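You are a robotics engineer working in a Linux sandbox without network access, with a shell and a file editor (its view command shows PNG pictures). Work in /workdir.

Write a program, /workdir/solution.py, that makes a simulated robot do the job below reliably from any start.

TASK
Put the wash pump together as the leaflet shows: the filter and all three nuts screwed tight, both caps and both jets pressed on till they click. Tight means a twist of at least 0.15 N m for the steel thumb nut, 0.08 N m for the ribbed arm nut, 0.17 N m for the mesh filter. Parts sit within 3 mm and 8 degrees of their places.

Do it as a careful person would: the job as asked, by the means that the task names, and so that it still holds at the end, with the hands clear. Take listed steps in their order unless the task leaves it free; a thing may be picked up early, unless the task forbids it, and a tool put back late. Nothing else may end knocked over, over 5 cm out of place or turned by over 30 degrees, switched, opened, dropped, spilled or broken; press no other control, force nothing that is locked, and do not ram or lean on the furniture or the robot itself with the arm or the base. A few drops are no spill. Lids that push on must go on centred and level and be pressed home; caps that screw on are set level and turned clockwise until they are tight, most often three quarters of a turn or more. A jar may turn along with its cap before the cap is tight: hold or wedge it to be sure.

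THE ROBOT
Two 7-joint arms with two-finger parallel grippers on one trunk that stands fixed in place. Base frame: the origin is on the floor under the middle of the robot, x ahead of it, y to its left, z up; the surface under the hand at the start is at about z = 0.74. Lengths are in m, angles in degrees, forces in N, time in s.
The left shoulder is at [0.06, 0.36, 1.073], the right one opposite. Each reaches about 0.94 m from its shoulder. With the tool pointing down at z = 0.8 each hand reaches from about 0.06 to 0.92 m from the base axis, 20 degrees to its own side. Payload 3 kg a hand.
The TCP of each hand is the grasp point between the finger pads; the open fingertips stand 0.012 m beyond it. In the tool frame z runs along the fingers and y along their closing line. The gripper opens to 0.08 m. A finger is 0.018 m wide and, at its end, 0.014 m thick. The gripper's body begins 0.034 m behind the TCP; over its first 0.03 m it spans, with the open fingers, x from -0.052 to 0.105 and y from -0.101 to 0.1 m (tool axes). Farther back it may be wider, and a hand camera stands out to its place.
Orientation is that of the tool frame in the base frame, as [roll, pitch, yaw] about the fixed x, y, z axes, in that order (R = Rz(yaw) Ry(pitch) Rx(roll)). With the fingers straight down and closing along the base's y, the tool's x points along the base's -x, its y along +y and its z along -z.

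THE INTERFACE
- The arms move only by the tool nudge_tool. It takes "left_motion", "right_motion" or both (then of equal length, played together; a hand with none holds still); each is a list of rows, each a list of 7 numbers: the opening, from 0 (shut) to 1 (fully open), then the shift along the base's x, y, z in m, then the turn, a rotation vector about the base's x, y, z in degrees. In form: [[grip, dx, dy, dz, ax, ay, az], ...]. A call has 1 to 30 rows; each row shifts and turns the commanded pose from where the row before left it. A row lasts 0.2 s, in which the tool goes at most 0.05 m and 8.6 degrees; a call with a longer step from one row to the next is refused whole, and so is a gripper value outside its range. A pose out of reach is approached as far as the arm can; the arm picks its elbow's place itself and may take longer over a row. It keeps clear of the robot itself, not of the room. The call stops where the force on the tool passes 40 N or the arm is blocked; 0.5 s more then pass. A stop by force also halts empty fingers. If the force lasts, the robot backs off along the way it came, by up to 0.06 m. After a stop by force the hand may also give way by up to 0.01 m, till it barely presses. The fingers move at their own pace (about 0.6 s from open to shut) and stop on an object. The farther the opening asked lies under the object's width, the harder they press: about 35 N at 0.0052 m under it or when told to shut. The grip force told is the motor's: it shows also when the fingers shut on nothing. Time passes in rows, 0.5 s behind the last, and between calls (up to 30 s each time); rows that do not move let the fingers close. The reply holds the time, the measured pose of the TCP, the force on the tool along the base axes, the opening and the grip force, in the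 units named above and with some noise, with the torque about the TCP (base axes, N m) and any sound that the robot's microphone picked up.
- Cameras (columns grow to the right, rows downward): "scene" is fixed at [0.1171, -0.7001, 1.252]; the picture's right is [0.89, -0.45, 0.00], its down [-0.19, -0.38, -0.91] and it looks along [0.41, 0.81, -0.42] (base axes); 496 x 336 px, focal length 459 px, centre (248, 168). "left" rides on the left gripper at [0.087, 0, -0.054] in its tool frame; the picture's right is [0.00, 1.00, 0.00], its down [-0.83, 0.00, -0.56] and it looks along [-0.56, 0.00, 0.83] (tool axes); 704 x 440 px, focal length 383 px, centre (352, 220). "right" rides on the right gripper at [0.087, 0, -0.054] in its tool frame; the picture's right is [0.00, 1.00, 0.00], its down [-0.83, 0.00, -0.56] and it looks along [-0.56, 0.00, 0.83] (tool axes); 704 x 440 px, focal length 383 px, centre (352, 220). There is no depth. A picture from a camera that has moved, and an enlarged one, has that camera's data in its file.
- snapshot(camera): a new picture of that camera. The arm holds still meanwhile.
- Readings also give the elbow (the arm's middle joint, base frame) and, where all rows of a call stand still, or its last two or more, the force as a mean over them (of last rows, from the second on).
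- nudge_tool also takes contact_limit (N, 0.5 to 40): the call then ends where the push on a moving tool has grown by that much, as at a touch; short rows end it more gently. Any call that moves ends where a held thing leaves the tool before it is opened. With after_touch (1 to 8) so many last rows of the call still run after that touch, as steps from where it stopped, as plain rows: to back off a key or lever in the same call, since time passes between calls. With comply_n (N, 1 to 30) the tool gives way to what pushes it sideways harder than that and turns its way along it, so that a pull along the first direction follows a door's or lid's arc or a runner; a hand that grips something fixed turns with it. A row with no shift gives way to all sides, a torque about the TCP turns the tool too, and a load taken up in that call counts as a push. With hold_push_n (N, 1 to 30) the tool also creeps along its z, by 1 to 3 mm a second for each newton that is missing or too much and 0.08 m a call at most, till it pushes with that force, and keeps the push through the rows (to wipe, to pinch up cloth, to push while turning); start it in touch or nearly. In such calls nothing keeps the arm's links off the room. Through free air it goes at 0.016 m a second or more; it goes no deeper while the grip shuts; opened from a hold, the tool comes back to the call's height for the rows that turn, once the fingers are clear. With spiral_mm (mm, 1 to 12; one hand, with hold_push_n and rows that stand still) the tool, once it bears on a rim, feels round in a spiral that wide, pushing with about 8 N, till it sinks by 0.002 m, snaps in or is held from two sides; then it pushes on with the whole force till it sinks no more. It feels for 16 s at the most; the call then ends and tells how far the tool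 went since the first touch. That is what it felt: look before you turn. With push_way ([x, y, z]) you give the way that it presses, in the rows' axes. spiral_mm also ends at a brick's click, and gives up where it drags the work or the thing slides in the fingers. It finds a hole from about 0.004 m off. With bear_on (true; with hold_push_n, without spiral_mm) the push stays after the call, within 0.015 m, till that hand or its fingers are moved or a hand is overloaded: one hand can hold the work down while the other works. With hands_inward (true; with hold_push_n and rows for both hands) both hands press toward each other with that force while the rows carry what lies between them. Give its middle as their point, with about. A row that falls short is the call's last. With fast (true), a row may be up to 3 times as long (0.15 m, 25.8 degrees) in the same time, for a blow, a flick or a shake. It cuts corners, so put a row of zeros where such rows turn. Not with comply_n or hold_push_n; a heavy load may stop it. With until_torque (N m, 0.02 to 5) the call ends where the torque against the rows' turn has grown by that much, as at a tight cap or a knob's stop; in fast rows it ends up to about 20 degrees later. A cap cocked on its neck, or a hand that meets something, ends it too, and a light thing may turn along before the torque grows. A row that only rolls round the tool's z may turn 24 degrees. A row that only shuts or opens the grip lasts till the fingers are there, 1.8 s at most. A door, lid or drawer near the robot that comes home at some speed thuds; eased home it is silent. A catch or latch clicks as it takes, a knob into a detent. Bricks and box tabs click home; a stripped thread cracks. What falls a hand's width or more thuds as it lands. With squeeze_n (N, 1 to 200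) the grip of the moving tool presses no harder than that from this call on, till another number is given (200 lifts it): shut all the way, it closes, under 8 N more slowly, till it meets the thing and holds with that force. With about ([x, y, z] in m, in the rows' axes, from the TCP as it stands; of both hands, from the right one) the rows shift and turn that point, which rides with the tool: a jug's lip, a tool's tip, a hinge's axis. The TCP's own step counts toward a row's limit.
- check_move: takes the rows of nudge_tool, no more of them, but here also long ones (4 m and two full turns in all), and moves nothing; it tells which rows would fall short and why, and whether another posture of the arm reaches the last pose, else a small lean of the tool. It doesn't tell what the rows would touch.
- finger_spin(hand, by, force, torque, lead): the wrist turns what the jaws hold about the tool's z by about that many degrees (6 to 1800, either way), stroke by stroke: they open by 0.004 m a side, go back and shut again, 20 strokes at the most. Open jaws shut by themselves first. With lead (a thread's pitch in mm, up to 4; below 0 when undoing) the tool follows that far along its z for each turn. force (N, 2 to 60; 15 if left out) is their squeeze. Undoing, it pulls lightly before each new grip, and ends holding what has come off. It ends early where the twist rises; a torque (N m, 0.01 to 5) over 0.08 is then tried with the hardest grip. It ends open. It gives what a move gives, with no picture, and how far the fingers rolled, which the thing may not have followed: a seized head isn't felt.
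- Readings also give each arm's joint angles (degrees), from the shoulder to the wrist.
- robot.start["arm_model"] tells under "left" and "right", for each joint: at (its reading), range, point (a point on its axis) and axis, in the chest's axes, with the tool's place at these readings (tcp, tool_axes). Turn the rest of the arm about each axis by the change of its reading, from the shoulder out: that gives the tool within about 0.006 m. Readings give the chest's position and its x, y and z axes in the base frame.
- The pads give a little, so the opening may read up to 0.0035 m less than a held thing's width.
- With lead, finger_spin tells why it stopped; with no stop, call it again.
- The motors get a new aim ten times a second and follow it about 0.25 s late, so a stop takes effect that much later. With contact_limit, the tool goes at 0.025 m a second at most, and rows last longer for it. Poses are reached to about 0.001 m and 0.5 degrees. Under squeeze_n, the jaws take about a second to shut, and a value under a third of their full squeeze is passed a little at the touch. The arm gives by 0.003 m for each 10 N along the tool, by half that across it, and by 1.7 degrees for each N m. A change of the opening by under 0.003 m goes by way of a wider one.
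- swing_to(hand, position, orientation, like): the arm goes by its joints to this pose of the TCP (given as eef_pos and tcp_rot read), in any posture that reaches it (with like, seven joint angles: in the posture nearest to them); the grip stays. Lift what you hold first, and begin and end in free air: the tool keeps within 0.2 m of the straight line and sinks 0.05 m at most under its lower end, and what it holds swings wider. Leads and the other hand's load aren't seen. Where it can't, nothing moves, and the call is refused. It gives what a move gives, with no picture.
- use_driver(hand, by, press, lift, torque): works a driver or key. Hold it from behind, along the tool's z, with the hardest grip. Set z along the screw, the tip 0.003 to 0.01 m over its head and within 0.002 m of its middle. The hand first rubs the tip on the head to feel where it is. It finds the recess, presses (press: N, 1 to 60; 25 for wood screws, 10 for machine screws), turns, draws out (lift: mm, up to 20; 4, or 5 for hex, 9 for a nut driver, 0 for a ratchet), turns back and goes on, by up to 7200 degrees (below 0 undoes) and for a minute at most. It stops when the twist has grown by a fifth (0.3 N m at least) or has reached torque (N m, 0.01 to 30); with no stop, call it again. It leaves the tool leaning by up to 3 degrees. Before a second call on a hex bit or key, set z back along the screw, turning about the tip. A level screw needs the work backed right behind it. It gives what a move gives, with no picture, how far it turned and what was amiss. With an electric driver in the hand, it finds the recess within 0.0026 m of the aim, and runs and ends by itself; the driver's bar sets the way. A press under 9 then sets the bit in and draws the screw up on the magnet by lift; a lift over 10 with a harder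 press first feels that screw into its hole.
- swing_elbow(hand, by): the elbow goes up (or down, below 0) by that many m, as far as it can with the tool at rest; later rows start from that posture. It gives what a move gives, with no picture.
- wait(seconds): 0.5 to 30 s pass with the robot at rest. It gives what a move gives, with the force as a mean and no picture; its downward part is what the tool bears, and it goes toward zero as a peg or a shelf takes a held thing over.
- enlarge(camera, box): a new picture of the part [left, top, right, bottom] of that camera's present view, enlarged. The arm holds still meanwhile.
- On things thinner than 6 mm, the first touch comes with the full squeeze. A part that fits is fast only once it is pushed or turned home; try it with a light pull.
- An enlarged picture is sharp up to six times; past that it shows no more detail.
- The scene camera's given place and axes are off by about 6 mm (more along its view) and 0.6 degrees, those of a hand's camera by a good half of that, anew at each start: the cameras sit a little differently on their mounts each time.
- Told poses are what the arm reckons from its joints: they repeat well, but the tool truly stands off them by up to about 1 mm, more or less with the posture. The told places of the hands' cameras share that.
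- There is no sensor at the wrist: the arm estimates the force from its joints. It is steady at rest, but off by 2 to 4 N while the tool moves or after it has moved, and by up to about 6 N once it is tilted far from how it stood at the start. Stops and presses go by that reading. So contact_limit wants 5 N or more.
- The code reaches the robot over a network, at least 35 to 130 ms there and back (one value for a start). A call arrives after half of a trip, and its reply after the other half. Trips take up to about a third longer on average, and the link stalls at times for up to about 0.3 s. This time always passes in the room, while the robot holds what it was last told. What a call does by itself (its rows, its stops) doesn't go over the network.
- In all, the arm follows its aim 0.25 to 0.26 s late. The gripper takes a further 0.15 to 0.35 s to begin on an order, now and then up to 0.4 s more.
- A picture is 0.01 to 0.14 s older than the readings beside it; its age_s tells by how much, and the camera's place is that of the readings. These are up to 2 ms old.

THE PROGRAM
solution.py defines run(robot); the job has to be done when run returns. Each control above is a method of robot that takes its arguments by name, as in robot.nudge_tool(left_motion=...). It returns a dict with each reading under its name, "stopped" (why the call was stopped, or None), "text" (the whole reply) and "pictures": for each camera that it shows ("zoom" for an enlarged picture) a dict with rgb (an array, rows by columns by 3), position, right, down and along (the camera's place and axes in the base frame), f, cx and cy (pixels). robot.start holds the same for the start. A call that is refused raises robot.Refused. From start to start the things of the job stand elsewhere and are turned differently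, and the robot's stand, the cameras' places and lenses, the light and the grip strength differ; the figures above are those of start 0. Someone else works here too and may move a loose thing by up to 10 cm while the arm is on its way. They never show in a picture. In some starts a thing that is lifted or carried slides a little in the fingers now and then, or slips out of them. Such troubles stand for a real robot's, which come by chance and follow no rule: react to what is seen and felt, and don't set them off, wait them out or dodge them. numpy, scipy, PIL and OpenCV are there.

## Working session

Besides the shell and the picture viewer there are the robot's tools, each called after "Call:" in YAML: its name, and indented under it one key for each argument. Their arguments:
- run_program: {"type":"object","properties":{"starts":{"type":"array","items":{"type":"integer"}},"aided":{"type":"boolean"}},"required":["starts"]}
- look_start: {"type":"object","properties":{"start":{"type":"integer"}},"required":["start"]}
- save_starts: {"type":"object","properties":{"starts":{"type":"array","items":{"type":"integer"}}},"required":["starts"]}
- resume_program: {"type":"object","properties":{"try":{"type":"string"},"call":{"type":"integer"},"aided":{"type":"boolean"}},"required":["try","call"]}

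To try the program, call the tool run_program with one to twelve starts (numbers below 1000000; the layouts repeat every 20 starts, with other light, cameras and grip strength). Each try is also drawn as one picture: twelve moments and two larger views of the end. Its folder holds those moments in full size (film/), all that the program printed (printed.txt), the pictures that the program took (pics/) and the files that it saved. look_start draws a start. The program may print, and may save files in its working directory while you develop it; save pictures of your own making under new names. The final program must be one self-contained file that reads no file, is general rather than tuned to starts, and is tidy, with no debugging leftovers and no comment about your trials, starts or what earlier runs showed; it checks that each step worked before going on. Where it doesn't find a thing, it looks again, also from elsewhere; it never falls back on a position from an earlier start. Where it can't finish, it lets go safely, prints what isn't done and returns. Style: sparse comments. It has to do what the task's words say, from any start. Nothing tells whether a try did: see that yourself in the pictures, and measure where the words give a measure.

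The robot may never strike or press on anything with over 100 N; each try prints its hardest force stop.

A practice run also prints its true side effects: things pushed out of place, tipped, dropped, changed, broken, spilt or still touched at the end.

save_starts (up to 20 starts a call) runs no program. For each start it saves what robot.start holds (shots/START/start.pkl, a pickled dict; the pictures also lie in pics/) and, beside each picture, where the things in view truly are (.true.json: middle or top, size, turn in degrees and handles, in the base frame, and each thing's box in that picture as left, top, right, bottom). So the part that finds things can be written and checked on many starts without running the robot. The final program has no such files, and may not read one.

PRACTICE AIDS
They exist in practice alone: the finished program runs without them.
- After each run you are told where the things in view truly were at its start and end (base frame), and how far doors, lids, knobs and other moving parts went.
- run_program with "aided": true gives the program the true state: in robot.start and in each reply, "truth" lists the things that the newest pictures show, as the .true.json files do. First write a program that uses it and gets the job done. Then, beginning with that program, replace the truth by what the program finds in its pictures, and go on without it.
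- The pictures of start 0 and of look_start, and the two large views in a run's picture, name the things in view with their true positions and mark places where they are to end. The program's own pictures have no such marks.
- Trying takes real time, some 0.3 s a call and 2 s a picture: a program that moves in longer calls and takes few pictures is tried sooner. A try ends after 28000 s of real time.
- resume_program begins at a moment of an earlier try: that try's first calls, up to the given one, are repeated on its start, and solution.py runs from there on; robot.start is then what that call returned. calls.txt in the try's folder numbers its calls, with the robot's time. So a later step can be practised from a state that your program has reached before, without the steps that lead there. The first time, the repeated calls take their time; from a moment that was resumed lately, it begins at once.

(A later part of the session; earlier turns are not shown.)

Call:
run_program:
  starts: [107,109,110,111,112,113,114,115]
  aided: true

```text
start 107: the program ran to its end; ended at 876 s after 569 calls; force stops 0; side effects: none; picture: runs/029_start107/film.png
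truly, at the start (base frame, m): pump housing middle [0.559, 0.025, 0.764], turned -87.0 degrees; shaft seal middle [0.503, 0.249, 0.744], turned -79.0 degrees; pump impeller middle [0.353, 0.219, 0.75], turned 126.0 degrees; pump cover middle [0.676, 0.219, 0.778], turned -139.0 degrees; thrust ring middle [0.571, 0.22, 0.745], turned 146.0 degrees; spare spray arm middle [0.404, -0.043, 0.749], turned 105.0 degrees; drain valve middle [0.329, 0.025, 0.757], turned -12.0 degrees; coarse strainer middle [0.708, -0.15, 0.759], turned 128.0 degrees; impeller cap middle [0.422, 0.135, 0.745], turned 3.0 degrees; steel thumb nut middle [0.333, -0.245, 0.749], turned 170.0 degrees; steel thumb nut middle [0.598, -0.258, 0.749], turned 134.0 degrees; ribbed arm nut middle [0.434, -0.264, 0.748], turned 87.0 degrees; spray jet middle [0.725, 0.055, 0.746], turned 64.0 degrees; spray jet middle [0.537, -0.199, 0.746], turned -17.0 degrees; valve cap middle [0.674, 0.1, 0.752], turned 109.0 degrees; mesh filter middle [0.577, -0.139, 0.763], turned -94.0 degrees
truly, at the end (base frame, m): pump housing middle [0.555, 0.03, 0.764], turned -87.0 degrees; pump cover middle [0.544, 0.065, 0.808], turned -87.0 degrees; spare spray arm middle [0.543, 0.065, 0.828], turned 92.0 degrees; coarse strainer middle [0.524, -0.026, 0.795], turned 156.0 degrees; steel thumb nut middle [0.592, 0.067, 0.783], turned -69.0 degrees; steel thumb nut middle [0.496, 0.062, 0.783], turned 23.0 degrees; ribbed arm nut middle [0.544, 0.065, 0.844], turned 18.0 degrees; spray jet middle [0.547, -0.017, 0.837], turned 1.0 degrees; spray jet middle [0.54, 0.147, 0.837], turned -11.0 degrees; valve cap middle [0.59, -0.03, 0.782], turned 73.0 degrees; mesh filter middle [0.524, -0.026, 0.773], turned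 162.0 degrees; red cartridge middle [0.47, 0.36, 0.763], turned -90.0 degrees; soap pump middle [0.67, -0.495, 0.808], turned -90.0 degrees; acrylic knob middle [0.555, 0.39, 0.751], turned -90.0 degrees; pump collar middle [0.595, -0.55, 0.748], turned -90.0 degrees; chrome bell middle [0.64, 0.405, 0.757], turned -90.0 degrees
ok   seal l over 0.1 call 64 t94 real 137
ok   impeller l over 0.6 call 86 t116 real 168
ok   impeller cap l over 0.1 call 112 t139 real 208
ok   cover l over -0.3 call 134 t160 real 238
  tight True TRUE(548 25 740 yaw -86 tilt 0)
ok   thumb nut l over -0.0 call 204 t312 real 476
  tight True TRUE(547 24 740 yaw -86 tilt 0)
ok   thumb nut r over -0.1 call 282 t471 real 726
ok   valve r over -0.2 call 303 t493 real 755
ok   valve cap l over -0.7 call 339 t530 real 820
  tight True TRUE(547 25 740 yaw -88 tilt 0)
ok   filter r over 0.2 call 378 t584 real 894
ok   strainer r over 0.6 call 399 t603 real 920
ok   thrust ring l over 0.4 call 430 t643 real 980
ok   spray arm l over 0.1 call 453 t666 real 1019
  tight True TRUE(545 29 740 yaw -87 tilt 0)
ok   arm nut l over 0.3 call 518 t824 real 1352
ok   jet l over -0.4 call 543 t848 real 1412
ok   jet l over -0.8 call 568 t872 real 1462
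The pump is put together.

start 109: the program ran to its end; ended at 848 s after 571 calls; force stops 0; side effects: none; picture: runs/029_start109/film.png
truly, at the start (base frame, m): pump housing middle [0.537, 0.059, 0.764], turned -94.0 degrees; shaft seal middle [0.394, 0.333, 0.744], turned -83.0 degrees; pump impeller middle [0.299, 0.005, 0.75], turned 54.0 degrees; pump cover middle [0.62, 0.311, 0.778], turned -107.0 degrees; thrust ring middle [0.477, 0.264, 0.745], turned -137.0 degrees; spare spray arm middle [0.336, 0.164, 0.749], turned -61.0 degrees; drain valve middle [0.518, 0.215, 0.757], turned -50.0 degrees; coarse strainer middle [0.66, -0.106, 0.759], turned -98.0 degrees; impeller cap middle [0.45, 0.197, 0.745], turned -162.0 degrees; steel thumb nut middle [0.408, -0.149, 0.749], turned 131.0 degrees; steel thumb nut middle [0.384, -0.202, 0.749], turned -94.0 degrees; ribbed arm nut middle [0.351, -0.113, 0.748], turned -104.0 degrees; spray jet middle [0.304, -0.073, 0.746], turned 20.0 degrees; spray jet middle [0.75, -0.134, 0.746], turned 19.0 degrees; valve cap middle [0.678, 0.045, 0.752], turned -51.0 degrees; mesh filter middle [0.521, -0.139, 0.763], turned -106.0 degrees
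truly, at the end (base frame, m): pump housing middle [0.536, 0.058, 0.764], turned -96.0 degrees; pump cover middle [0.529, 0.094, 0.808], turned -96.0 degrees; thrust ring middle [0.529, 0.094, 0.815], turned -170.0 degrees; spare spray arm middle [0.53, 0.094, 0.828], turned -96.0 degrees; coarse strainer middle [0.496, 0.007, 0.795], turned -82.0 degrees; steel thumb nut middle [0.577, 0.088, 0.783], turned 58.0 degrees; steel thumb nut middle [0.482, 0.099, 0.783], turned -162.0 degrees; ribbed arm nut middle [0.529, 0.094, 0.844], turned 173.0 degrees; spray jet middle [0.539, 0.176, 0.837], turned 29.0 degrees; spray jet middle [0.521, 0.013, 0.837], turned 71.0 degrees; valve cap middle [0.561, -0.007, 0.782], turned -151.0 degrees; mesh filter middle [0.496, 0.007, 0.773], turned 137.0 degrees; swing spout middle [0.36, 0.654, 0.783], turned 0.0 degrees; knurled bonnet nut middle [0.425, 0.475, 0.747], turned -90.0 degrees; red cartridge middle [0.42, 0.41, 0.763], turned -90.0 degrees; ribbed spout cap middle [0.44, 0.58, 0.751], turned -90.0 degrees
ok   seal l over -0.1 call 64 t94 real 126
ok   impeller l over 0.4 call 86 t115 real 156
ok   impeller cap l over 0.1 call 112 t138 real 190
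ok   cover l over -0.3 call 134 t159 real 221
  tight True TRUE(527 60 740 yaw -94 tilt 0)
ok   thumb nut r over -0.0 call 207 t308 real 455
  tight True TRUE(525 60 740 yaw -95 tilt 0)
ok   thumb nut l over -0.1 call 296 t485 real 752
ok   valve l over -0.0 call 319 t508 real 783
ok   valve cap l over -0.8 call 347 t538 real 838
  tight True TRUE(525 59 740 yaw -96 tilt 0)
ok   filter r over 0.1 call 386 t590 real 913
ok   strainer r over 0.1 call 413 t615 real 949
ok   thrust ring l over -0.0 call 436 t641 real 982
ok   spray arm l over 0.1 call 459 t666 real 1022
  tight True TRUE(526 59 740 yaw -96 tilt 0)
ok   arm nut r over -0.1 call 507 t774 real 1244
ok   jet l over -0.4 call 534 t805 real 1309
ok   jet r over -0.4 call 569 t842 real 1388
The pump is put together.

start 110: the program ran to its end; ended at 909 s after 580 calls; force stops 0; side effects: none; picture: runs/029_start110/film.png
truly, at the start (base frame, m): pump housing middle [0.56, -0.029, 0.764], turned -78.0 degrees; shaft seal middle [0.377, 0.21, 0.744], turned -31.0 degrees; pump impeller middle [0.344, 0.113, 0.75], turned 6.0 degrees; pump cover middle [0.633, 0.193, 0.778], turned 5.0 degrees; thrust ring middle [0.475, 0.318, 0.745], turned -138.0 degrees; spare spray arm middle [0.353, -0.044, 0.749], turned -86.0 degrees; drain valve middle [0.535, 0.192, 0.757], turned 55.0 degrees; coarse strainer middle [0.546, -0.197, 0.759], turned -25.0 degrees; impeller cap middle [0.411, 0.102, 0.745], turned -177.0 degrees; steel thumb nut middle [0.42, -0.204, 0.749], turned 156.0 degrees; steel thumb nut middle [0.45, -0.262, 0.749], turned 155.0 degrees; ribbed arm nut middle [0.277, -0.03, 0.748], turned -123.0 degrees; spray jet middle [0.273, 0.075, 0.746], turned -6.0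 degrees; spray jet middle [0.401, -0.143, 0.746], turned -76.0 degrees; valve cap middle [0.659, -0.203, 0.752], turned 132.0 degrees; mesh filter middle [0.277, -0.106, 0.763], turned 153.0 degrees
truly, at the end (base frame, m): pump housing middle [0.56, -0.028, 0.764], turned -79.0 degrees; pump cover middle [0.543, 0.004, 0.808], turned -79.0 degrees; thrust ring middle [0.543, 0.004, 0.815], turned 155.0 degrees; spare spray arm middle [0.543, 0.004, 0.828], turned -78.0 degrees; coarse strainer middle [0.538, -0.089, 0.795], turned -14.0 degrees; steel thumb nut middle [0.59, 0.013, 0.783], turned 101.0 degrees; steel thumb nut middle [0.496, -0.006, 0.783], turned 101.0 degrees; ribbed arm nut middle [0.543, 0.004, 0.844], turned 131.0 degrees; spray jet middle [0.525, 0.084, 0.837], turned 18.0 degrees; spray jet middle [0.56, -0.076, 0.837], turned -49.0 degrees; valve cap middle [0.603, -0.083, 0.782], turned 134.0 degrees; mesh filter middle [0.537, -0.089, 0.773], turned 32.0 degrees; soap pump middle [0.62, -0.495, 0.808], turned -90.0 degrees; red cartridge middle [0.42, 0.36, 0.763], turned -90.0 degrees; blue button middle [0.355, 0.36, 0.747], turned -90.0 degrees; acrylic knob middle [0.505, 0.39, 0.751], turned -90.0 degrees
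ok   seal l over 0.2 call 62 t94 real 135
ok   impeller l over 0.3 call 84 t117 real 164
ok   impeller cap l over 0.1 call 110 t142 real 203
ok   cover l over -0.4 call 132 t164 real 234
  tight True TRUE(551 -30 740 yaw -78 tilt 0)
ok   thumb nut r over -0.1 call 204 t328 real 479
  tight True TRUE(550 -30 740 yaw -78 tilt 0)
ok   thumb nut l over -0.3 call 285 t496 real 747
ok   valve l over -0.2 call 308 t521 real 780
ok   valve cap r over -0.6 call 338 t553 real 828
  tight True TRUE(550 -30 740 yaw -79 tilt 0)
ok   filter r over 0.1 call 374 t598 real 896
ok   strainer r over 0.2 call 395 t619 real 924
thrust ring: it left the fingers
ok   thrust ring l over -0.1 call 450 t706 real 1023
ok   spray arm r over 0.4 call 474 t735 real 1060
  tight True TRUE(550 -30 740 yaw -79 tilt 0)
ok   arm nut r over -0.4 call 525 t844 real 1279
ok   jet l over 0.1 call 551 t874 real 1334
ok   jet r over -0.4 call 578 t903 real 1393
The pump is put together.

start 111: the program ran to its end; ended at 962 s after 602 calls; force stops 1, the hardest at 40 N; side effects: none; picture: runs/029_start111/film.png
truly, at the start (base frame, m): pump housing middle [0.633, -0.111, 0.764], turned -88.0 degrees; shaft seal middle [0.412, 0.038, 0.744], turned -121.0 degrees; pump impeller middle [0.394, -0.193, 0.75], turned -76.0 degrees; pump cover middle [0.703, 0.111, 0.778], turned -73.0 degrees; thrust ring middle [0.694, 0.233, 0.745], turned -142.0 degrees; spare spray arm middle [0.428, -0.066, 0.749], turned 150.0 degrees; drain valve middle [0.614, 0.017, 0.757], turned -6.0 degrees; coarse strainer middle [0.524, -0.357, 0.759], turned 175.0 degrees; impeller cap middle [0.481, 0.195, 0.745], turned -43.0 degrees; steel thumb nut middle [0.482, 0.057, 0.749], turned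 -163.0 degrees; steel thumb nut middle [0.397, -0.287, 0.749], turned -63.0 degrees; ribbed arm nut middle [0.51, -0.234, 0.748], turned -66.0 degrees; spray jet middle [0.451, -0.248, 0.746], turned 14.0 degrees; spray jet middle [0.725, -0.296, 0.746], turned -114.0 degrees; valve cap middle [0.847, -0.289, 0.752], turned -173.0 degrees; mesh filter middle [0.63, -0.266, 0.763], turned -70.0 degrees
truly, at the end (base frame, m): pump housing middle [0.631, -0.111, 0.764], turned -92.0 degrees; pump cover middle [0.622, -0.076, 0.808], turned -92.0 degrees; thrust ring middle [0.622, -0.076, 0.815], turned -161.0 degrees; spare spray arm middle [0.622, -0.076, 0.828], turned 88.0 degrees; coarse strainer middle [0.595, -0.165, 0.795], turned -62.0 degrees; steel thumb nut middle [0.574, -0.074, 0.783], turned 113.0 degrees; steel thumb nut middle [0.67, -0.078, 0.783], turned -118.0 degrees; ribbed arm nut middle [0.622, -0.076, 0.844], turned -148.0 degrees; spray jet middle [0.625, 0.006, 0.837], turned -30.0 degrees; spray jet middle [0.619, -0.158, 0.837], turned -80.0 degrees; valve cap middle [0.66, -0.174, 0.782], turned -176.0 degrees; mesh filter middle [0.595, -0.165, 0.773], turned -163.0 degrees; swing spout middle [0.46, 0.504, 0.783], turned 0.0 degrees; wooden spout rest middle [0.46, 0.504, 0.76], turned 0.0 degrees; knurled bonnet nut middle [0.525, 0.325, 0.747], turned -90.0 degrees; blue button middle [0.455, 0.26, 0.747], turned -90.0 degrees
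seal: the fingers did not close on the seal
ok   seal l over -0.1 call 93 t152 real 193
ok   impeller r over 0.3 call 117 t180 real 230
ok   impeller cap l over 0.1 call 146 t212 real 275
cover: the hand met something
ok   cover l over -0.2 call 183 t267 real 344
  tight True TRUE(623 -110 740 yaw -88 tilt 0)
ok   thumb nut r over -0.2 call 255 t429 real 589
  tight True TRUE(623 -110 740 yaw -88 tilt 0)
ok   thumb nut l over -0.2 call 332 t592 real 867
ok   valve r over 0.1 call 355 t620 real 901
ok   valve cap r over 0.0 call 388 t652 real 955
  tight True TRUE(623 -111 740 yaw -88 tilt 0)
ok   filter r over 0.8 call 424 t698 real 1035
ok   strainer r over 0.3 call 445 t724 real 1072
ok   thrust ring l over 0.6 call 469 t754 real 1111
ok   spray arm r over 0.2 call 493 t786 real 1155
  tight True TRUE(621 -111 740 yaw -92 tilt 0)
ok   arm nut r over -0.3 call 541 t897 real 1395
ok   jet r over 0.3 call 574 t931 real 1471
ok   jet r over -0.1 call 600 t957 real 1529
The pump is put together.

start 112: the program ran to its end; ended at 864 s after 574 calls; force stops 0; side effects: none; picture: runs/029_start112/film.png
truly, at the start (base frame, m): pump housing middle [0.534, -0.056, 0.764], turned -94.0 degrees; shaft seal middle [0.341, 0.138, 0.744], turned 165.0 degrees; pump impeller middle [0.326, -0.025, 0.75], turned 112.0 degrees; pump cover middle [0.555, 0.149, 0.778], turned 42.0 degrees; thrust ring middle [0.353, 0.048, 0.745], turned -176.0 degrees; spare spray arm middle [0.341, 0.244, 0.749], turned -171.0 degrees; drain valve middle [0.666, 0.023, 0.757], turned -19.0 degrees; coarse strainer middle [0.553, -0.244, 0.759], turned 37.0 degrees; impeller cap middle [0.28, 0.109, 0.745], turned 133.0 degrees; steel thumb nut middle [0.399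, -0.032, 0.749], turned 46.0 degrees; steel thumb nut middle [0.373, -0.154, 0.749], turned 102.0 degrees; ribbed arm nut middle [0.282, -0.113, 0.748], turned 173.0 degrees; spray jet middle [0.359, -0.09, 0.746], turned 126.0 degrees; spray jet middle [0.641, -0.292, 0.746], turned 125.0 degrees; valve cap middle [0.663, -0.166, 0.752], turned 55.0 degrees; mesh filter middle [0.346, -0.246, 0.763], turned 139.0 degrees
truly, at the end (base frame, m): pump housing middle [0.529, -0.057, 0.764], turned -100.0 degrees; pump cover middle [0.526, -0.021, 0.808], turned 80.0 degrees; spare spray arm middle [0.526, -0.021, 0.828], turned 81.0 degrees; coarse strainer middle [0.487, -0.106, 0.795], turned 50.0 degrees; steel thumb nut middle [0.478, -0.013, 0.783], turned 148.0 degrees; steel thumb nut middle [0.573, -0.029, 0.783], turned 23.0 degrees; ribbed arm nut middle [0.526, -0.021, 0.844], turned 66.0 degrees; spray jet middle [0.512, -0.102, 0.837], turned 96.0 degrees; spray jet middle [0.54, 0.059, 0.837], turned 6.0 degrees; valve cap middle [0.551, -0.123, 0.782], turned 72.0 degrees; mesh filter middle [0.487, -0.105, 0.773], turned 11.0 degrees; soap pump middle [0.62, -0.545, 0.808], turned -90.0 degrees; knurled bonnet nut middle [0.425, 0.375, 0.747], turned -90.0 degrees; red cartridge middle [0.42, 0.31, 0.763], turned -90.0 degrees; pump collar middle [0.545, -0.6, 0.748], turned -90.0 degrees; blue button middle [0.355, 0.31, 0.747], turned -90.0 degrees
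ok   seal l over 0.0 call 64 t94 real 134
ok   impeller r over 0.6 call 88 t122 real 169
ok   impeller cap l over 0.3 call 117 t154 real 215
ok   cover l over -0.1 call 139 t175 real 245
  tight True TRUE(525 -56 740 yaw -94 tilt 0)
ok   thumb nut r over -0.4 call 230 t349 real 526
  tight True TRUE(524 -55 740 yaw -94 tilt 0)
ok   thumb nut r over 0.3 call 310 t511 real 800
ok   valve r over -0.2 call 333 t535 real 835
ok   valve cap r over -0.3 call 360 t560 real 880
  tight True TRUE(524 -55 740 yaw -94 tilt 0)
ok   filter r over 0.1 call 396 t603 real 945
ok   strainer r over 0.6 call 417 t623 real 973
ok   thrust ring l over 0.1 call 440 t650 real 1010
ok   spray arm l over 0.8 call 463 t678 real 1056
  tight True TRUE(519 -55 740 yaw -100 tilt 0)
ok   arm nut r over -0.6 call 512 t792 real 1294
ok   jet r over -0.2 call 546 t825 real 1366
ok   jet r over -0.2 call 572 t857 real 1438
The pump is put together.

start 113: the program ran to its end; ended at 877 s after 567 calls; force stops 0; side effects: none; picture: runs/029_start113/film.png
truly, at the start (base frame, m): pump housing middle [0.525, 0.05, 0.764], turned -90.0 degrees; shaft seal middle [0.323, 0.219, 0.744], turned -124.0 degrees; pump impeller middle [0.392, 0.271, 0.75], turned -81.0 degrees; pump cover middle [0.507, 0.291, 0.778], turned -132.0 degrees; thrust ring middle [0.296, 0.266, 0.745], turned -89.0 degrees; spare spray arm middle [0.328, 0.095, 0.749], turned -167.0 degrees; drain valve middle [0.563, 0.191, 0.757], turned -115.0 degrees; coarse strainer middle [0.569, -0.123, 0.759], turned -153.0 degrees; impeller cap middle [0.627, 0.111, 0.745], turned 69.0 degrees; steel thumb nut middle [0.374, -0.104, 0.749], turned 49.0 degrees; steel thumb nut middle [0.65, -0.073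, 0.749], turned 43.0 degrees; ribbed arm nut middle [0.332, -0.158, 0.748], turned 109.0 degrees; spray jet middle [0.326, -0.076, 0.746], turned -69.0 degrees; spray jet middle [0.327, -0.029, 0.746], turned 118.0 degrees; valve cap middle [0.647, 0.063, 0.752], turned -127.0 degrees; mesh filter middle [0.485, -0.17, 0.763], turned -176.0 degrees
truly, at the end (base frame, m): pump housing middle [0.523, 0.059, 0.764], turned -91.0 degrees; pump cover middle [0.514, 0.094, 0.808], turned -91.0 degrees; thrust ring middle [0.514, 0.094, 0.815], turned -114.0 degrees; spare spray arm middle [0.514, 0.095, 0.828], turned -91.0 degrees; coarse strainer middle [0.488, 0.005, 0.795], turned -139.0 degrees; steel thumb nut middle [0.562, 0.093, 0.783], turned 157.0 degrees; steel thumb nut middle [0.466, 0.095, 0.783], turned -155.0 degrees; ribbed arm nut middle [0.514, 0.094, 0.844], turned 31.0 degrees; spray jet middle [0.513, 0.013, 0.837], turned -72.0 degrees; spray jet middle [0.515, 0.177, 0.837], turned 127.0 degrees; valve cap middle [0.554, -0.004, 0.782], turned 152.0 degrees; mesh filter middle [0.488, 0.005, 0.773], turned 73.0 degrees; red cartridge middle [0.42, 0.41, 0.763], turned -90.0 degrees; soap pump middle [0.62, -0.445, 0.808], turned -90.0 degrees; acrylic knob middle [0.505, 0.44, 0.751], turned -90.0 degrees; pump collar middle [0.545, -0.5, 0.748], turned -90.0 degrees
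ok   seal l over -0.0 call 63 t94 real 130
ok   impeller l over 0.0 call 85 t115 real 161
ok   impeller cap l over 0.2 call 111 t137 real 195
ok   cover l over -0.2 call 133 t158 real 224
  tight True TRUE(515 60 740 yaw -90 tilt 0)
ok   thumb nut l over -0.3 call 210 t318 real 478
  tight True TRUE(514 60 740 yaw -90 tilt 0)
ok   thumb nut r over 0.2 call 296 t487 real 765
ok   valve l over -0.2 call 319 t516 real 800
ok   valve cap l over -0.5 call 346 t542 real 851
  tight True TRUE(514 59 740 yaw -90 tilt 0)
ok   filter r over 0.1 call 385 t594 real 923
ok   strainer r over -0.1 call 406 t614 real 950
ok   thrust ring r over -0.1 call 427 t636 real 980
ok   spray arm l over 0.1 call 450 t667 real 1023
  tight True TRUE(513 59 740 yaw -91 tilt 0)
ok   arm nut r over -0.1 call 511 t812 real 1310
ok   jet l over -0.3 call 538 t842 real 1368
ok   jet r over -0.4 call 565 t871 real 1435
The pump is put together.

start 114: the program ran to its end; ended at 947 s after 582 calls; force stops 0; side effects: none; picture: runs/029_start114/film.png
truly, at the start (base frame, m): pump housing middle [0.553, -0.033, 0.764], turned 153.0 degrees; shaft seal middle [0.364, 0.04, 0.744], turned 124.0 degrees; pump impeller middle [0.42, 0.252, 0.75], turned -97.0 degrees; pump cover middle [0.605, 0.211, 0.778], turned -49.0 degrees; thrust ring middle [0.491, 0.163, 0.745], turned 82.0 degrees; spare spray arm middle [0.288, 0.171, 0.749], turned -91.0 degrees; drain valve middle [0.734, -0.224, 0.757], turned -51.0 degrees; coarse strainer middle [0.594, -0.258, 0.759], turned 86.0 degrees; impeller cap middle [0.339, 0.101, 0.745], turned 81.0 degrees; steel thumb nut middle [0.629, -0.195, 0.749], turned -82.0 degrees; steel thumb nut middle [0.566, -0.187, 0.749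], turned -32.0 degrees; ribbed arm nut middle [0.369, 0.177, 0.748], turned -15.0 degrees; spray jet middle [0.46, -0.199, 0.746], turned 71.0 degrees; spray jet middle [0.29, -0.061, 0.746], turned 161.0 degrees; valve cap middle [0.393, -0.16, 0.752], turned 65.0 degrees; mesh filter middle [0.307, -0.222, 0.763], turned 84.0 degrees
truly, at the end (base frame, m): pump housing middle [0.553, -0.03, 0.764], turned 150.0 degrees; pump cover middle [0.588, -0.04, 0.808], turned -30.0 degrees; thrust ring middle [0.588, -0.039, 0.815], turned 122.0 degrees; spare spray arm middle [0.588, -0.039, 0.828], turned -29.0 degrees; coarse strainer middle [0.522, 0.026, 0.795], turned -137.0 degrees; steel thumb nut middle [0.612, 0.002, 0.783], turned -84.0 degrees; steel thumb nut middle [0.564, -0.081, 0.783], turned -60.0 degrees; ribbed arm nut middle [0.588, -0.04, 0.844], turned -107.0 degrees; spray jet middle [0.66, -0.079, 0.837], turned 154.0 degrees; spray jet middle [0.516, 0.001, 0.837], turned -120.0 degrees; valve cap middle [0.483, -0.027, 0.782], turned 98.0 degrees; mesh filter middle [0.523, 0.027, 0.773], turned 27.0 degrees; soap pump middle [0.62, -0.495, 0.808], turned -90.0 degrees; red cartridge middle [0.42, 0.36, 0.763], turned -90.0 degrees; acrylic knob middle [0.505, 0.39, 0.751], turned -90.0 degrees; pump collar middle [0.545, -0.55, 0.748], turned -90.0 degrees
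ok   seal r over 0.1 call 64 t95 real 131
ok   impeller l over 0.1 call 93 t130 real 177
impeller cap: the impeller cap is not where it was
ok   impeller cap r over 0.1 call 146 t216 real 280
ok   cover l over -0.2 call 169 t245 real 313
  tight True TRUE(558 -25 740 yaw 153 tilt 0)
ok   thumb nut l over -0.4 call 246 t405 real 555
  tight True TRUE(558 -25 740 yaw 153 tilt 0)
ok   thumb nut r over 0.4 call 321 t566 real 800
ok   valve r over -0.8 call 344 t590 real 835
ok   valve cap r over -0.7 call 371 t618 real 877
  tight True TRUE(558 -25 740 yaw 153 tilt 0)
ok   filter l over 0.4 call 409 t674 real 952
ok   strainer r over 0.3 call 433 t706 real 992
ok   thrust ring l over -0.3 call 456 t735 real 1034
ok   spray arm l over 0.4 call 479 t764 real 1072
  tight True TRUE(558 -21 740 yaw 150 tilt 0)
ok   arm nut l over -0.0 call 528 t879 real 1305
ok   jet l over -0.4 call 553 t906 real 1361
ok   jet r over -0.6 call 580 t940 real 1428
The pump is put together.

start 115: the program ran to its end; ended at 1077 s after 669 calls; force stops 0; side effects: none; picture: runs/029_start115/film.png
truly, at the start (base frame, m): pump housing middle [0.551, -0.075, 0.764], turned -77.0 degrees; shaft seal middle [0.648, 0.228, 0.744], turned -23.0 degrees; pump impeller middle [0.349, 0.045, 0.75], turned 21.0 degrees; pump cover middle [0.433, 0.206, 0.778], turned -171.0 degrees; thrust ring middle [0.323, 0.121, 0.745], turned -3.0 degrees; spare spray arm middle [0.425, -0.05, 0.749], turned -90.0 degrees; drain valve middle [0.523, 0.138, 0.757], turned -36.0 degrees; coarse strainer middle [0.717, -0.281, 0.759], turned 26.0 degrees; impeller cap middle [0.51, 0.076, 0.745], turned 163.0 degrees; steel thumb nut middle [0.363, -0.249, 0.749], turned -133.0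 degrees; steel thumb nut middle [0.36, -0.046, 0.749], turned 116.0 degrees; ribbed arm nut middle [0.479, -0.241, 0.748], turned -80.0 degrees; spray jet middle [0.524, -0.318, 0.746], turned -106.0 degrees; spray jet middle [0.352, -0.147, 0.746], turned 127.0 degrees; valve cap middle [0.691, -0.101, 0.752], turned -69.0 degrees; mesh filter middle [0.596, -0.273, 0.763], turned 176.0 degrees
truly, at the end (base frame, m): pump housing middle [0.541, -0.079, 0.764], turned -96.0 degrees; pump cover middle [0.536, -0.043, 0.808], turned 84.0 degrees; thrust ring middle [0.536, -0.043, 0.815], turned -4.0 degrees; spare spray arm middle [0.535, -0.043, 0.828], turned -95.0 degrees; coarse strainer middle [0.503, -0.13, 0.795], turned 28.0 degrees; steel thumb nut middle [0.583, -0.048, 0.783], turned 155.0 degrees; steel thumb nut middle [0.487, -0.038, 0.783], turned 35.0 degrees; ribbed arm nut middle [0.536, -0.043, 0.844], turned 178.0 degrees; spray jet middle [0.529, -0.125, 0.837], turned 66.0 degrees; spray jet middle [0.542, 0.039, 0.837], turned 137.0 degrees; valve cap middle [0.567, -0.144, 0.782], turned -60.0 degrees; mesh filter middle [0.502, -0.13, 0.773], turned 65.0 degrees; swing spout middle [0.41, 0.554, 0.783], turned 0.0 degrees; wooden spout rest middle [0.41, 0.554, 0.76], turned 0.0 degrees; ribbed spout cap middle [0.49, 0.48, 0.751], turned -90.0 degrees; nylon ring middle [0.49, 0.555, 0.744], turned -90.0 degrees
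ok   seal l over -0.1 call 63 t99 real 138
ok   impeller r over -0.0 call 87 t128 real 171
ok   impeller cap l over 0.1 call 115 t158 real 211
ok   cover l over -0.4 call 137 t181 real 242
  tight False TRUE(542 -77 740 yaw -78 tilt 0)
  tight True TRUE(543 -77 740 yaw -78 tilt 0)
ok   thumb nut r over -0.2 call 277 t444 real 647
  tight True TRUE(542 -77 740 yaw -78 tilt 0)
ok   thumb nut l over 0.6 call 352 t602 real 881
ok   valve l over 0.4 call 375 t627 real 909
ok   valve cap r over -0.1 call 406 t662 real 960
  tight True TRUE(542 -76 740 yaw -79 tilt 0)
ok   filter r over 0.5 call 442 t711 real 1045
ok   strainer r over 0.3 call 463 t732 real 1074
ok   thrust ring l over 0.0 call 486 t760 real 1114
ok   spray arm r over -0.2 call 510 t789 real 1156
  tight False TRUE(533 -77 740 yaw -93 tilt 0)
  tight True TRUE(531 -78 740 yaw -96 tilt 0)
ok   arm nut r over -0.5 call 603 t993 real 1601
ok   jet l over 0.1 call 641 t1039 real 1699
ok   jet r over -0.1 call 667 t1072 real 1760
The pump is put together.
```

```bash
cd /workdir; grep -n -B22 -A6 'did not close' runs/029_start111/log.txt | cut -c1-260 | head -50; echo ......; grep -n -B22 -A6 'met something' runs/029_start111/log.txt | cut -c1-300 | head -60
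```

```text
114-  41 t57   found valve cap (845.00 -289.07 740.00 | -0.00 0.00 0.0)
115-  41 t57   found impeller (393.75 -192.82 740.00 | -0.00 0.00 0.0)
116-  41 t57   found impeller cap (481.25 193.31 740.00 | -0.00 0.00 0.0)
117-  41 t57   found cover (702.50 109.56 740.00 | -0.00 0.00 108.0)
118-  41 t57   found strainer (523.75 -356.57 740.00 | -0.00 0.00 0.0)
119-  41 t57   found arm nut (508.75 -232.82 740.00 | -0.00 0.00 0.0)
120-  41 t57   found filter (628.75 -265.32 740.00 | -0.00 0.00 0.0)
121-  41 t57   found jet (725.00 -296.57 740.00 | -0.00 0.00 0.0)
122-  41 t57   found jet (450.00 -247.82 740.00 | -0.00 0.00 0.0)
123-  41 t57   found spray arm (427.50 -67.82 740.00 | -0.00 0.00 152.0)
124-  41 t57   found valve (615.00 17.18 740.00 | -0.00 0.00 0.0)
125-  42 t70     r nudge 4  (653.40 -127.20 1027.90 | 0.13 0.04 153.4) gap 80.0/0 [0.2, -0.3, 1.2] [0.03, 0.03, -0.07]  
126-  43 t74     r nudge 20  (380.40 -500.00 1060.10 | 0.00 -0.30 0.3) gap 80.0/0 [-0.2, -1.1, 0.8] [0.04, -0.14, 0.0]  
127-  43 t74 pick seal seal
128-  44 t77     l nudge 12  (411.80 38.20 854.00 | 0.30 -0.09 -87.5) gap 33.7/0 [-0.3, -0.2, -0.1] [0.06, -0.15, 0.02]  
129-  45 t77     fit#81 v19 seal (412.61 37.87 739.29 | 0.01 -0.00 -0.0) 0.86  TRUE(412 38 740 yaw -121 tilt 0)
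130-  46 t79     l nudge 3  (412.70 37.90 779.10 | -0.40 -0.12 -87.5) gap 33.7/0 [0.9, 0.3, 2.7] [-0.12, 0.16, -0.05]  
131-  47 t79     fit#82 v20 seal (412.51 37.40 739.34 | 0.00 0.00 -0.0) 0.95  TRUE(412 38 740 yaw -121 tilt 0)
132-  48 t80     l nudge 1 {'contact_limit': 10} (412.70 37.40 752.90 | -0.40 -0.12 -87.5) gap 33.7/0 [1.6, 0.1, 3.1] [-0.12, 0.07, -0.02]  
133-  49 t80     fit#83 v21 seal (412.81 37.38 739.32 | 0.00 0.00 -0.0) 0.96  TRUE(412 38 740 yaw -121 tilt 0)
134-  50 t82     l nudge 1 {'squeeze_n': 15} (412.00 37.80 752.90 | -0.20 -0.01 -87.4) gap 25.4/0 [2.7, -0.6, 1.0] [-0.01, 0.13, 0.15] stopped in row 1 (left hand): the force on the tool passed its limit at 40 N (the readings 
135-  51 t83     l nudge 1  (411.90 37.90 752.90 | -0.20 -0.11 -87.5) gap 32.3/0 [1.4, -0.9, -0.6] [0.14, 0.14, 0.12]  
136:  51 t83   ! pick Trouble('the fingers did not close on the seal')
137-  51 t83 survey
138-  52 t84     l nudge 3  (411.70 38.30 813.00 | -0.20 -0.11 -87.4) gap 32.3/0 [-2.0, -1.3, 0.0] [0.1, -0.35, 0.02]  
139-  53 t87     l nudge 10  (691.60 168.80 1067.50 | 8.95 19.51 -24.9) gap 79.5/0 [-1.3, 0.8, -0.1] [-0.09, -0.3, 0.1]  
140-  55 t89     l nudge 5  (543.40 162.00 1068.00 | 8.98 19.49 -25.0) gap 79.5/0 [-0.1, -0.4, -1.0] [-0.02, 0.04, 0.11]  
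141-  57 t90     l nudge 5  (373.90 161.60 1068.40 | 8.94 19.41 -25.0) gap 79.5/0 [0.6, -0.1, -0.2] [0.04, 0.11, 0.17]  
142-  59 t93     l nudge 9  (379.80 500.00 1059.60 | 0.20 0.10 -0.3) gap 79.5/0 [2.4, 1.1, 0.2] [-0.03, 0.19, 0.15]  
......
299- 153 t219     fit#132 v60 cover (703.22 110.11 739.52 | -0.00 0.01 107.1) 0.89  TRUE(703 111 740 yaw -73 tilt 0)
300- 154 t221     l nudge 1 {'squeeze_n': 30} (703.10 110.10 793.40 | 0.14 0.17 -66.4) gap 17.4/23 [0.1, 0.7, 0.2] [-0.09, -0.11, 0.03]  
301- 155 t221     fit#133 v61 cover (0.24 0.31 -53.64 | 0.06 -0.10 173.5) 0.90 (703.32 110.14 739.76 | 0.08 0.07 107.1) TRUE(703 111 740 yaw -73 tilt 0)
302- 155 t221   grasp (0.23 0.31 -53.88 | 0.10 -0.20 173.5) seen (0.24 0.31 -53.64 | 0.06 -0.10 173.5)
303- 155 t221 insert cover
304- 156 t223     l nudge 3  (703.50 109.50 865.30 | 0.14 0.17 -66.4) gap 17.4/23 [0.7, 0.1, -0.2] [-0.05, 0.12, -0.04]  
305- 157 t225     l nudge 6  (621.20 -77.00 868.40 | -0.05 0.30 -81.1) gap 17.4/23 [1.4, -0.1, 0.7] [0.06, 0.14, 0.13]  
306- 158 t225     fit#134 v62 housing (623.24 -112.44 739.73 | -0.04 -0.28 -87.7) 0.74  TRUE(623 -111 740 yaw -88 tilt 0)
307- 159 t226     l nudge 2  (622.00 -76.80 858.60 | 0.34 -0.25 -81.1) gap 17.4/23 [1.0, 0.5, -1.5] [-0.07, 0.14, 0.12]  
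308- 160 t226     fit#135 v63 housing (623.31 -111.93 739.95 | 0.03 -0.19 -87.7) 0.72  TRUE(623 -111 740 yaw -88 tilt 0)
309- 160 t226 check_grasp
310- 161 t226     fit#136 v64 cover (0.26 0.27 -53.67 | 0.08 -0.12 173.5) 0.84 (622.54 -76.69 804.93 | 0.24 -0.34 92.4) TRUE(622 -76 805 yaw -87 tilt 0)
311- 161 t226     fit#137 v64 cover (0.26 0.27 -53.69 | 0.08 -0.11 173.5) 0.83 (622.54 -76.70 804.91 | 0.25 -0.35 92.4) TRUE(622 -76 805 yaw -87 tilt 0)
312- 161 t226     fit#138 v64 cover (0.24 0.29 -56.98 | 0.09 -0.11 173.5) 0.34 (622.57 -76.65 801.62 | 0.24 -0.36 92.4) TRUE(622 -76 805 yaw -87 tilt 0)
313- 161 t226     fit#139 v64 cover (0.26 0.27 -53.66 | 0.07 -0.14 173.5) 0.84 (622.54 -76.69 804.94 | 0.22 -0.34 92.4) TRUE(622 -76 805 yaw -87 tilt 0)
314- 161 t226   grasp (0.23 0.31 -53.88 | 0.10 -0.20 173.5) seen (0.24 0.31 -53.64 | 0.06 -0.10 173.5)
315- 162 t227     l nudge 2  (622.20 -77.20 847.60 | 0.33 -0.15 -81.0) gap 17.4/24 [-0.1, 2.8, 0.9] [-0.33, -0.02, -0.15]  
316- 163 t230     l nudge 12 {'contact_limit': 6} (622.00 -77.10 823.60 | 0.31 -0.05 -81.0) gap 17.4/24 [2.3, 1.1, 0.9] [-0.04, 0.22, 0.06]  
317- 163 t230   depth 29.8
318- 164 t232     l nudge 1  (621.80 -76.90 822.70 | 0.30 0.05 -80.9) gap 24.8/16 [1.7, -0.2, 1.0] [-0.1, 0.06, 0.09]  
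319- 164 t232 inspect cover
320- 165 t233     l nudge 3  (623.50 -76.10 844.30 | 0.03 -0.20 -80.8) gap 23.0/0 [0.0, 1.7, 1.3] [-0.06, 0.04, -0.12] stopped in row 2 (left hand): the held thing left the tool; the commanded pose is now the  
321: 165 t233   ! inspect Trouble('the hand met something')
322- 165 t233 survey
323- 166 t234     l nudge 2  (622.10 -77.00 877.10 | 0.10 0.02 -81.0) gap 24.0/0 [0.4, -0.4, 0.1] [0.18, 0.07, 0.08]  
324- 167 t238     l nudge 15  (714.00 218.70 1067.70 | -9.26 19.67 25.2) gap 80.0/0 [-1.0, 0.6, -1.0] [-0.08, 0.02, 0.04]  
325- 169 t240     l nudge 5  (543.90 217.60 1067.60 | -8.65 19.44 24.8) gap 80.0/0 [0.3, 1.0, 2.2] [-0.29, 0.08, -0.02]  
326- 171 t242     l nudge 5  (374.10 218.10 1068.40 | -9.23 19.17 24.9) gap 80.0/0 [-0.2, 2.1, 0.5] [-0.15, -0.12, 0.2]  
327- 173 t244     l nudge 7  (380.90 499.70 1060.20 | 0.20 0.50 0.2) gap 80.0/0 [0.6, 0.9, -0.4] [0.09, -0.06, -0.02]  
```

```bash
cd /workdir && sed -n 134p runs/029_start111/log.txt; sed -n 320p runs/029_start111/log.txt; grep -n 'seal' runs/029_start111/log.txt | sed -n 8,30p | cut -c1-200; grep -n 'squeeze_n' runs/029_start111/log.txt | head -8 | cut -c1-250; cat runs/029_start111/calls.txt | sed -n 48,53p | cut -c1-400; for s in 107 109 110 112 113 114 115; do grep -m1 -A1 'squeeze_n' runs/029_start$s/log.txt | head -1| cut -c1-200; done
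```

```text
  50 t82     l nudge 1 {'squeeze_n': 15} (412.00 37.80 752.90 | -0.20 -0.01 -87.4) gap 25.4/0 [2.7, -0.6, 1.0] [-0.01, 0.13, 0.15] stopped in row 1 (left hand): the force on the tool passed its limit at 40 N (the readings 
 165 t233     l nudge 3  (623.50 -76.10 844.30 | 0.03 -0.20 -80.8) gap 23.0/0 [0.0, 1.7, 1.3] [-0.06, 0.04, -0.12] stopped in row 2 (left hand): the held thing left the tool; the commanded pose is now the  
166:  65 t100 stand_up seal seal
168:  66 t114 locate seal
174:  72 t128 pick seal seal
176:  74 t133     fit#88 v31 seal (412.68 37.37 739.38 | 0.00 -0.00 0.0) 0.85  TRUE(412 38 740 yaw -121 tilt 0)
178:  76 t135     fit#89 v32 seal (413.08 37.51 739.42 | 0.00 0.00 0.0) 0.94  TRUE(412 38 740 yaw -121 tilt 0)
180:  78 t137     fit#90 v33 seal (412.98 37.33 739.50 | 0.00 0.00 0.0) 0.99  TRUE(412 38 740 yaw -121 tilt 0)
182:  80 t139     fit#91 v34 seal (-0.25 0.20 -13.21 | -0.17 0.10 87.2) 0.95 (413.22 37.34 739.79 | -0.00 0.07 0.0) TRUE(413 39 740 yaw -121 tilt 1)
184:  80 t139 insert seal
191:  86 t143     fit#94 v37 seal (-0.25 0.19 -13.23 | -0.23 0.15 87.2) 0.90 (621.64 -77.72 800.87 | 0.01 0.14 14.1) TRUE(621 -76 801 yaw -107 tilt 1)
192:  86 t143     fit#95 v37 seal (-0.25 0.19 -13.23 | -0.23 0.16 87.2) 0.90 (621.64 -77.72 800.87 | 0.02 0.14 14.1) TRUE(621 -76 801 yaw -107 tilt 1)
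193:  86 t143     fit#96 v37 seal (-0.25 0.10 -16.56 | -0.17 0.10 87.2) 0.16 (621.56 -77.75 797.54 | -0.02 0.06 14.1) TRUE(621 -76 801 yaw -107 tilt 1)
194:  86 t143     fit#97 v37 seal (-0.25 0.19 -13.22 | -0.23 0.15 87.2) 0.90 (621.64 -77.72 800.87 | 0.01 0.14 14.1) TRUE(621 -76 801 yaw -107 tilt 1)
200:  89 t150 inspect seal
204:  93 t152     fit#99 v39 seal (621.97 -77.32 751.65 | -0.25 -0.07 14.6) 0.88  TRUE(622 -76 752 yaw -106 tilt 0)
205:  93 t152     fit#100 v39 seal (621.96 -77.31 751.67 | -0.24 -0.07 14.6) 0.88  TRUE(622 -76 752 yaw -106 tilt 0)
206:  93 t152     fit#101 v39 seal (621.97 -77.33 751.86 | 0.86 0.26 14.6) 0.72  TRUE(622 -76 752 yaw -106 tilt 0)
207:  93 t152     fit#102 v39 seal (621.95 -77.20 759.27 | -0.20 -0.14 14.6) 0.27  TRUE(622 -76 752 yaw -106 tilt 0)
208:  93 t152     fit#103 v39 seal (621.91 -77.04 759.55 | -0.04 -0.09 14.6) 0.29  TRUE(622 -76 752 yaw -106 tilt 0)
210:  93 t152 ok   seal l over -0.1 call 93 t152 real 193
134:  50 t82     l nudge 1 {'squeeze_n': 15} (412.00 37.80 752.90 | -0.20 -0.01 -87.4) gap 25.4/0 [2.7, -0.6, 1.0] [-0.01, 0.13, 0.15] stopped in row 1 (left hand): the force on the tool passed its limit at 40 N (the readings 
181:  79 t139     l nudge 1 {'squeeze_n': 15} (413.00 37.10 753.00 | -0.09 -0.10 -87.2) gap 21.5/12 [0.5, 1.9, 1.9] [-0.14, -0.01, -0.08]  
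221: 103 t167     r nudge 1 {'squeeze_n': 25} (394.00 -193.00 762.30 | 0.13 0.06 71.2) gap 15.2/23 [0.5, -1.4, 0.1] [0.21, 0.24, -0.1]  
257: 126 t193     l nudge 1 {'squeeze_n': 25} (482.50 193.80 753.70 | 0.08 -0.18 -66.6) gap 14.2/25 [-0.3, 0.6, 0.0] [-0.02, -0.09, 0.02]  
300: 154 t221     l nudge 1 {'squeeze_n': 30} (703.10 110.10 793.40 | 0.14 0.17 -66.4) gap 17.4/23 [0.1, 0.7, 0.2] [-0.09, -0.11, 0.03]  
364: 192 t281     r nudge 1 {'squeeze_n': 35} (397.60 -287.00 759.60 | 0.00 0.00 57.1) gap 23.1/32 [-0.7, -0.1, -0.3] [0.07, 0.0, 0.12]  
397: 210 t305     r nudge 12 {'squeeze_n': 35} (669.70 -74.70 799.90 | 0.12 -0.29 40.2) gap 29.7/0 [-0.4, -0.3, 0.0] [-0.04, -0.01, 0.01]  
398: 211 t309     r nudge 12 {'squeeze_n': 35} (669.90 -74.40 799.40 | -0.13 0.15 40.4) gap 30.0/0 [0.0, 0.8, -0.1] [-0.14, 0.09, 0.03]  
48 80.5 s nudge_tool
49 80.6 s enlarge
50 82.0 s nudge_tool
51 83.0 s nudge_tool
52 84.2 s nudge_tool
53 86.9 s nudge_tool
  50 t82     l nudge 1 {'squeeze_n': 15} (503.10 249.00 752.70 | -0.09 -0.05 -58.8) gap 21.3/14 [0.6, 0.2, -0.5] [-0.04, -0.02, 0.1]  
  50 t80     l nudge 1 {'squeeze_n': 15} (394.50 333.60 753.20 | -0.22 -0.05 -49.6) gap 21.5/13 [-1.8, -1.5, -0.8] [0.21, -0.19, -0.05]  
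  48 t81     l nudge 1 {'squeeze_n': 15} (377.60 209.90 753.60 | 0.00 -0.00 -70.3) gap 21.0/16 [1.8, 1.3, 0.1] [-0.25, 0.31, 0.0]  
  50 t82     l nudge 1 {'squeeze_n': 15} (340.40 137.50 753.30 | -0.21 0.08 -83.5) gap 21.5/12 [-3.1, -0.7, 2.2] [0.2, -0.17, 0.11]  
  48 t80     l nudge 1 {'squeeze_n': 15} (323.00 218.70 753.10 | -0.03 0.10 -73.4) gap 21.2/14 [-0.3, -1.0, -0.2] [0.17, 0.09, -0.08]  
  50 t81     r nudge 1 {'squeeze_n': 15} (364.10 39.40 753.80 | 0.14 -0.28 97.8) gap 21.2/15 [-1.4, -0.7, 0.2] [0.19, -0.12, -0.01]  
  48 t84     l nudge 1 {'squeeze_n': 15} (647.80 226.10 752.70 | 0.14 -0.03 -57.8) gap 21.2/14 [-4.1, -1.4, 0.9] [0.19, -0.51, -0.05]  
```

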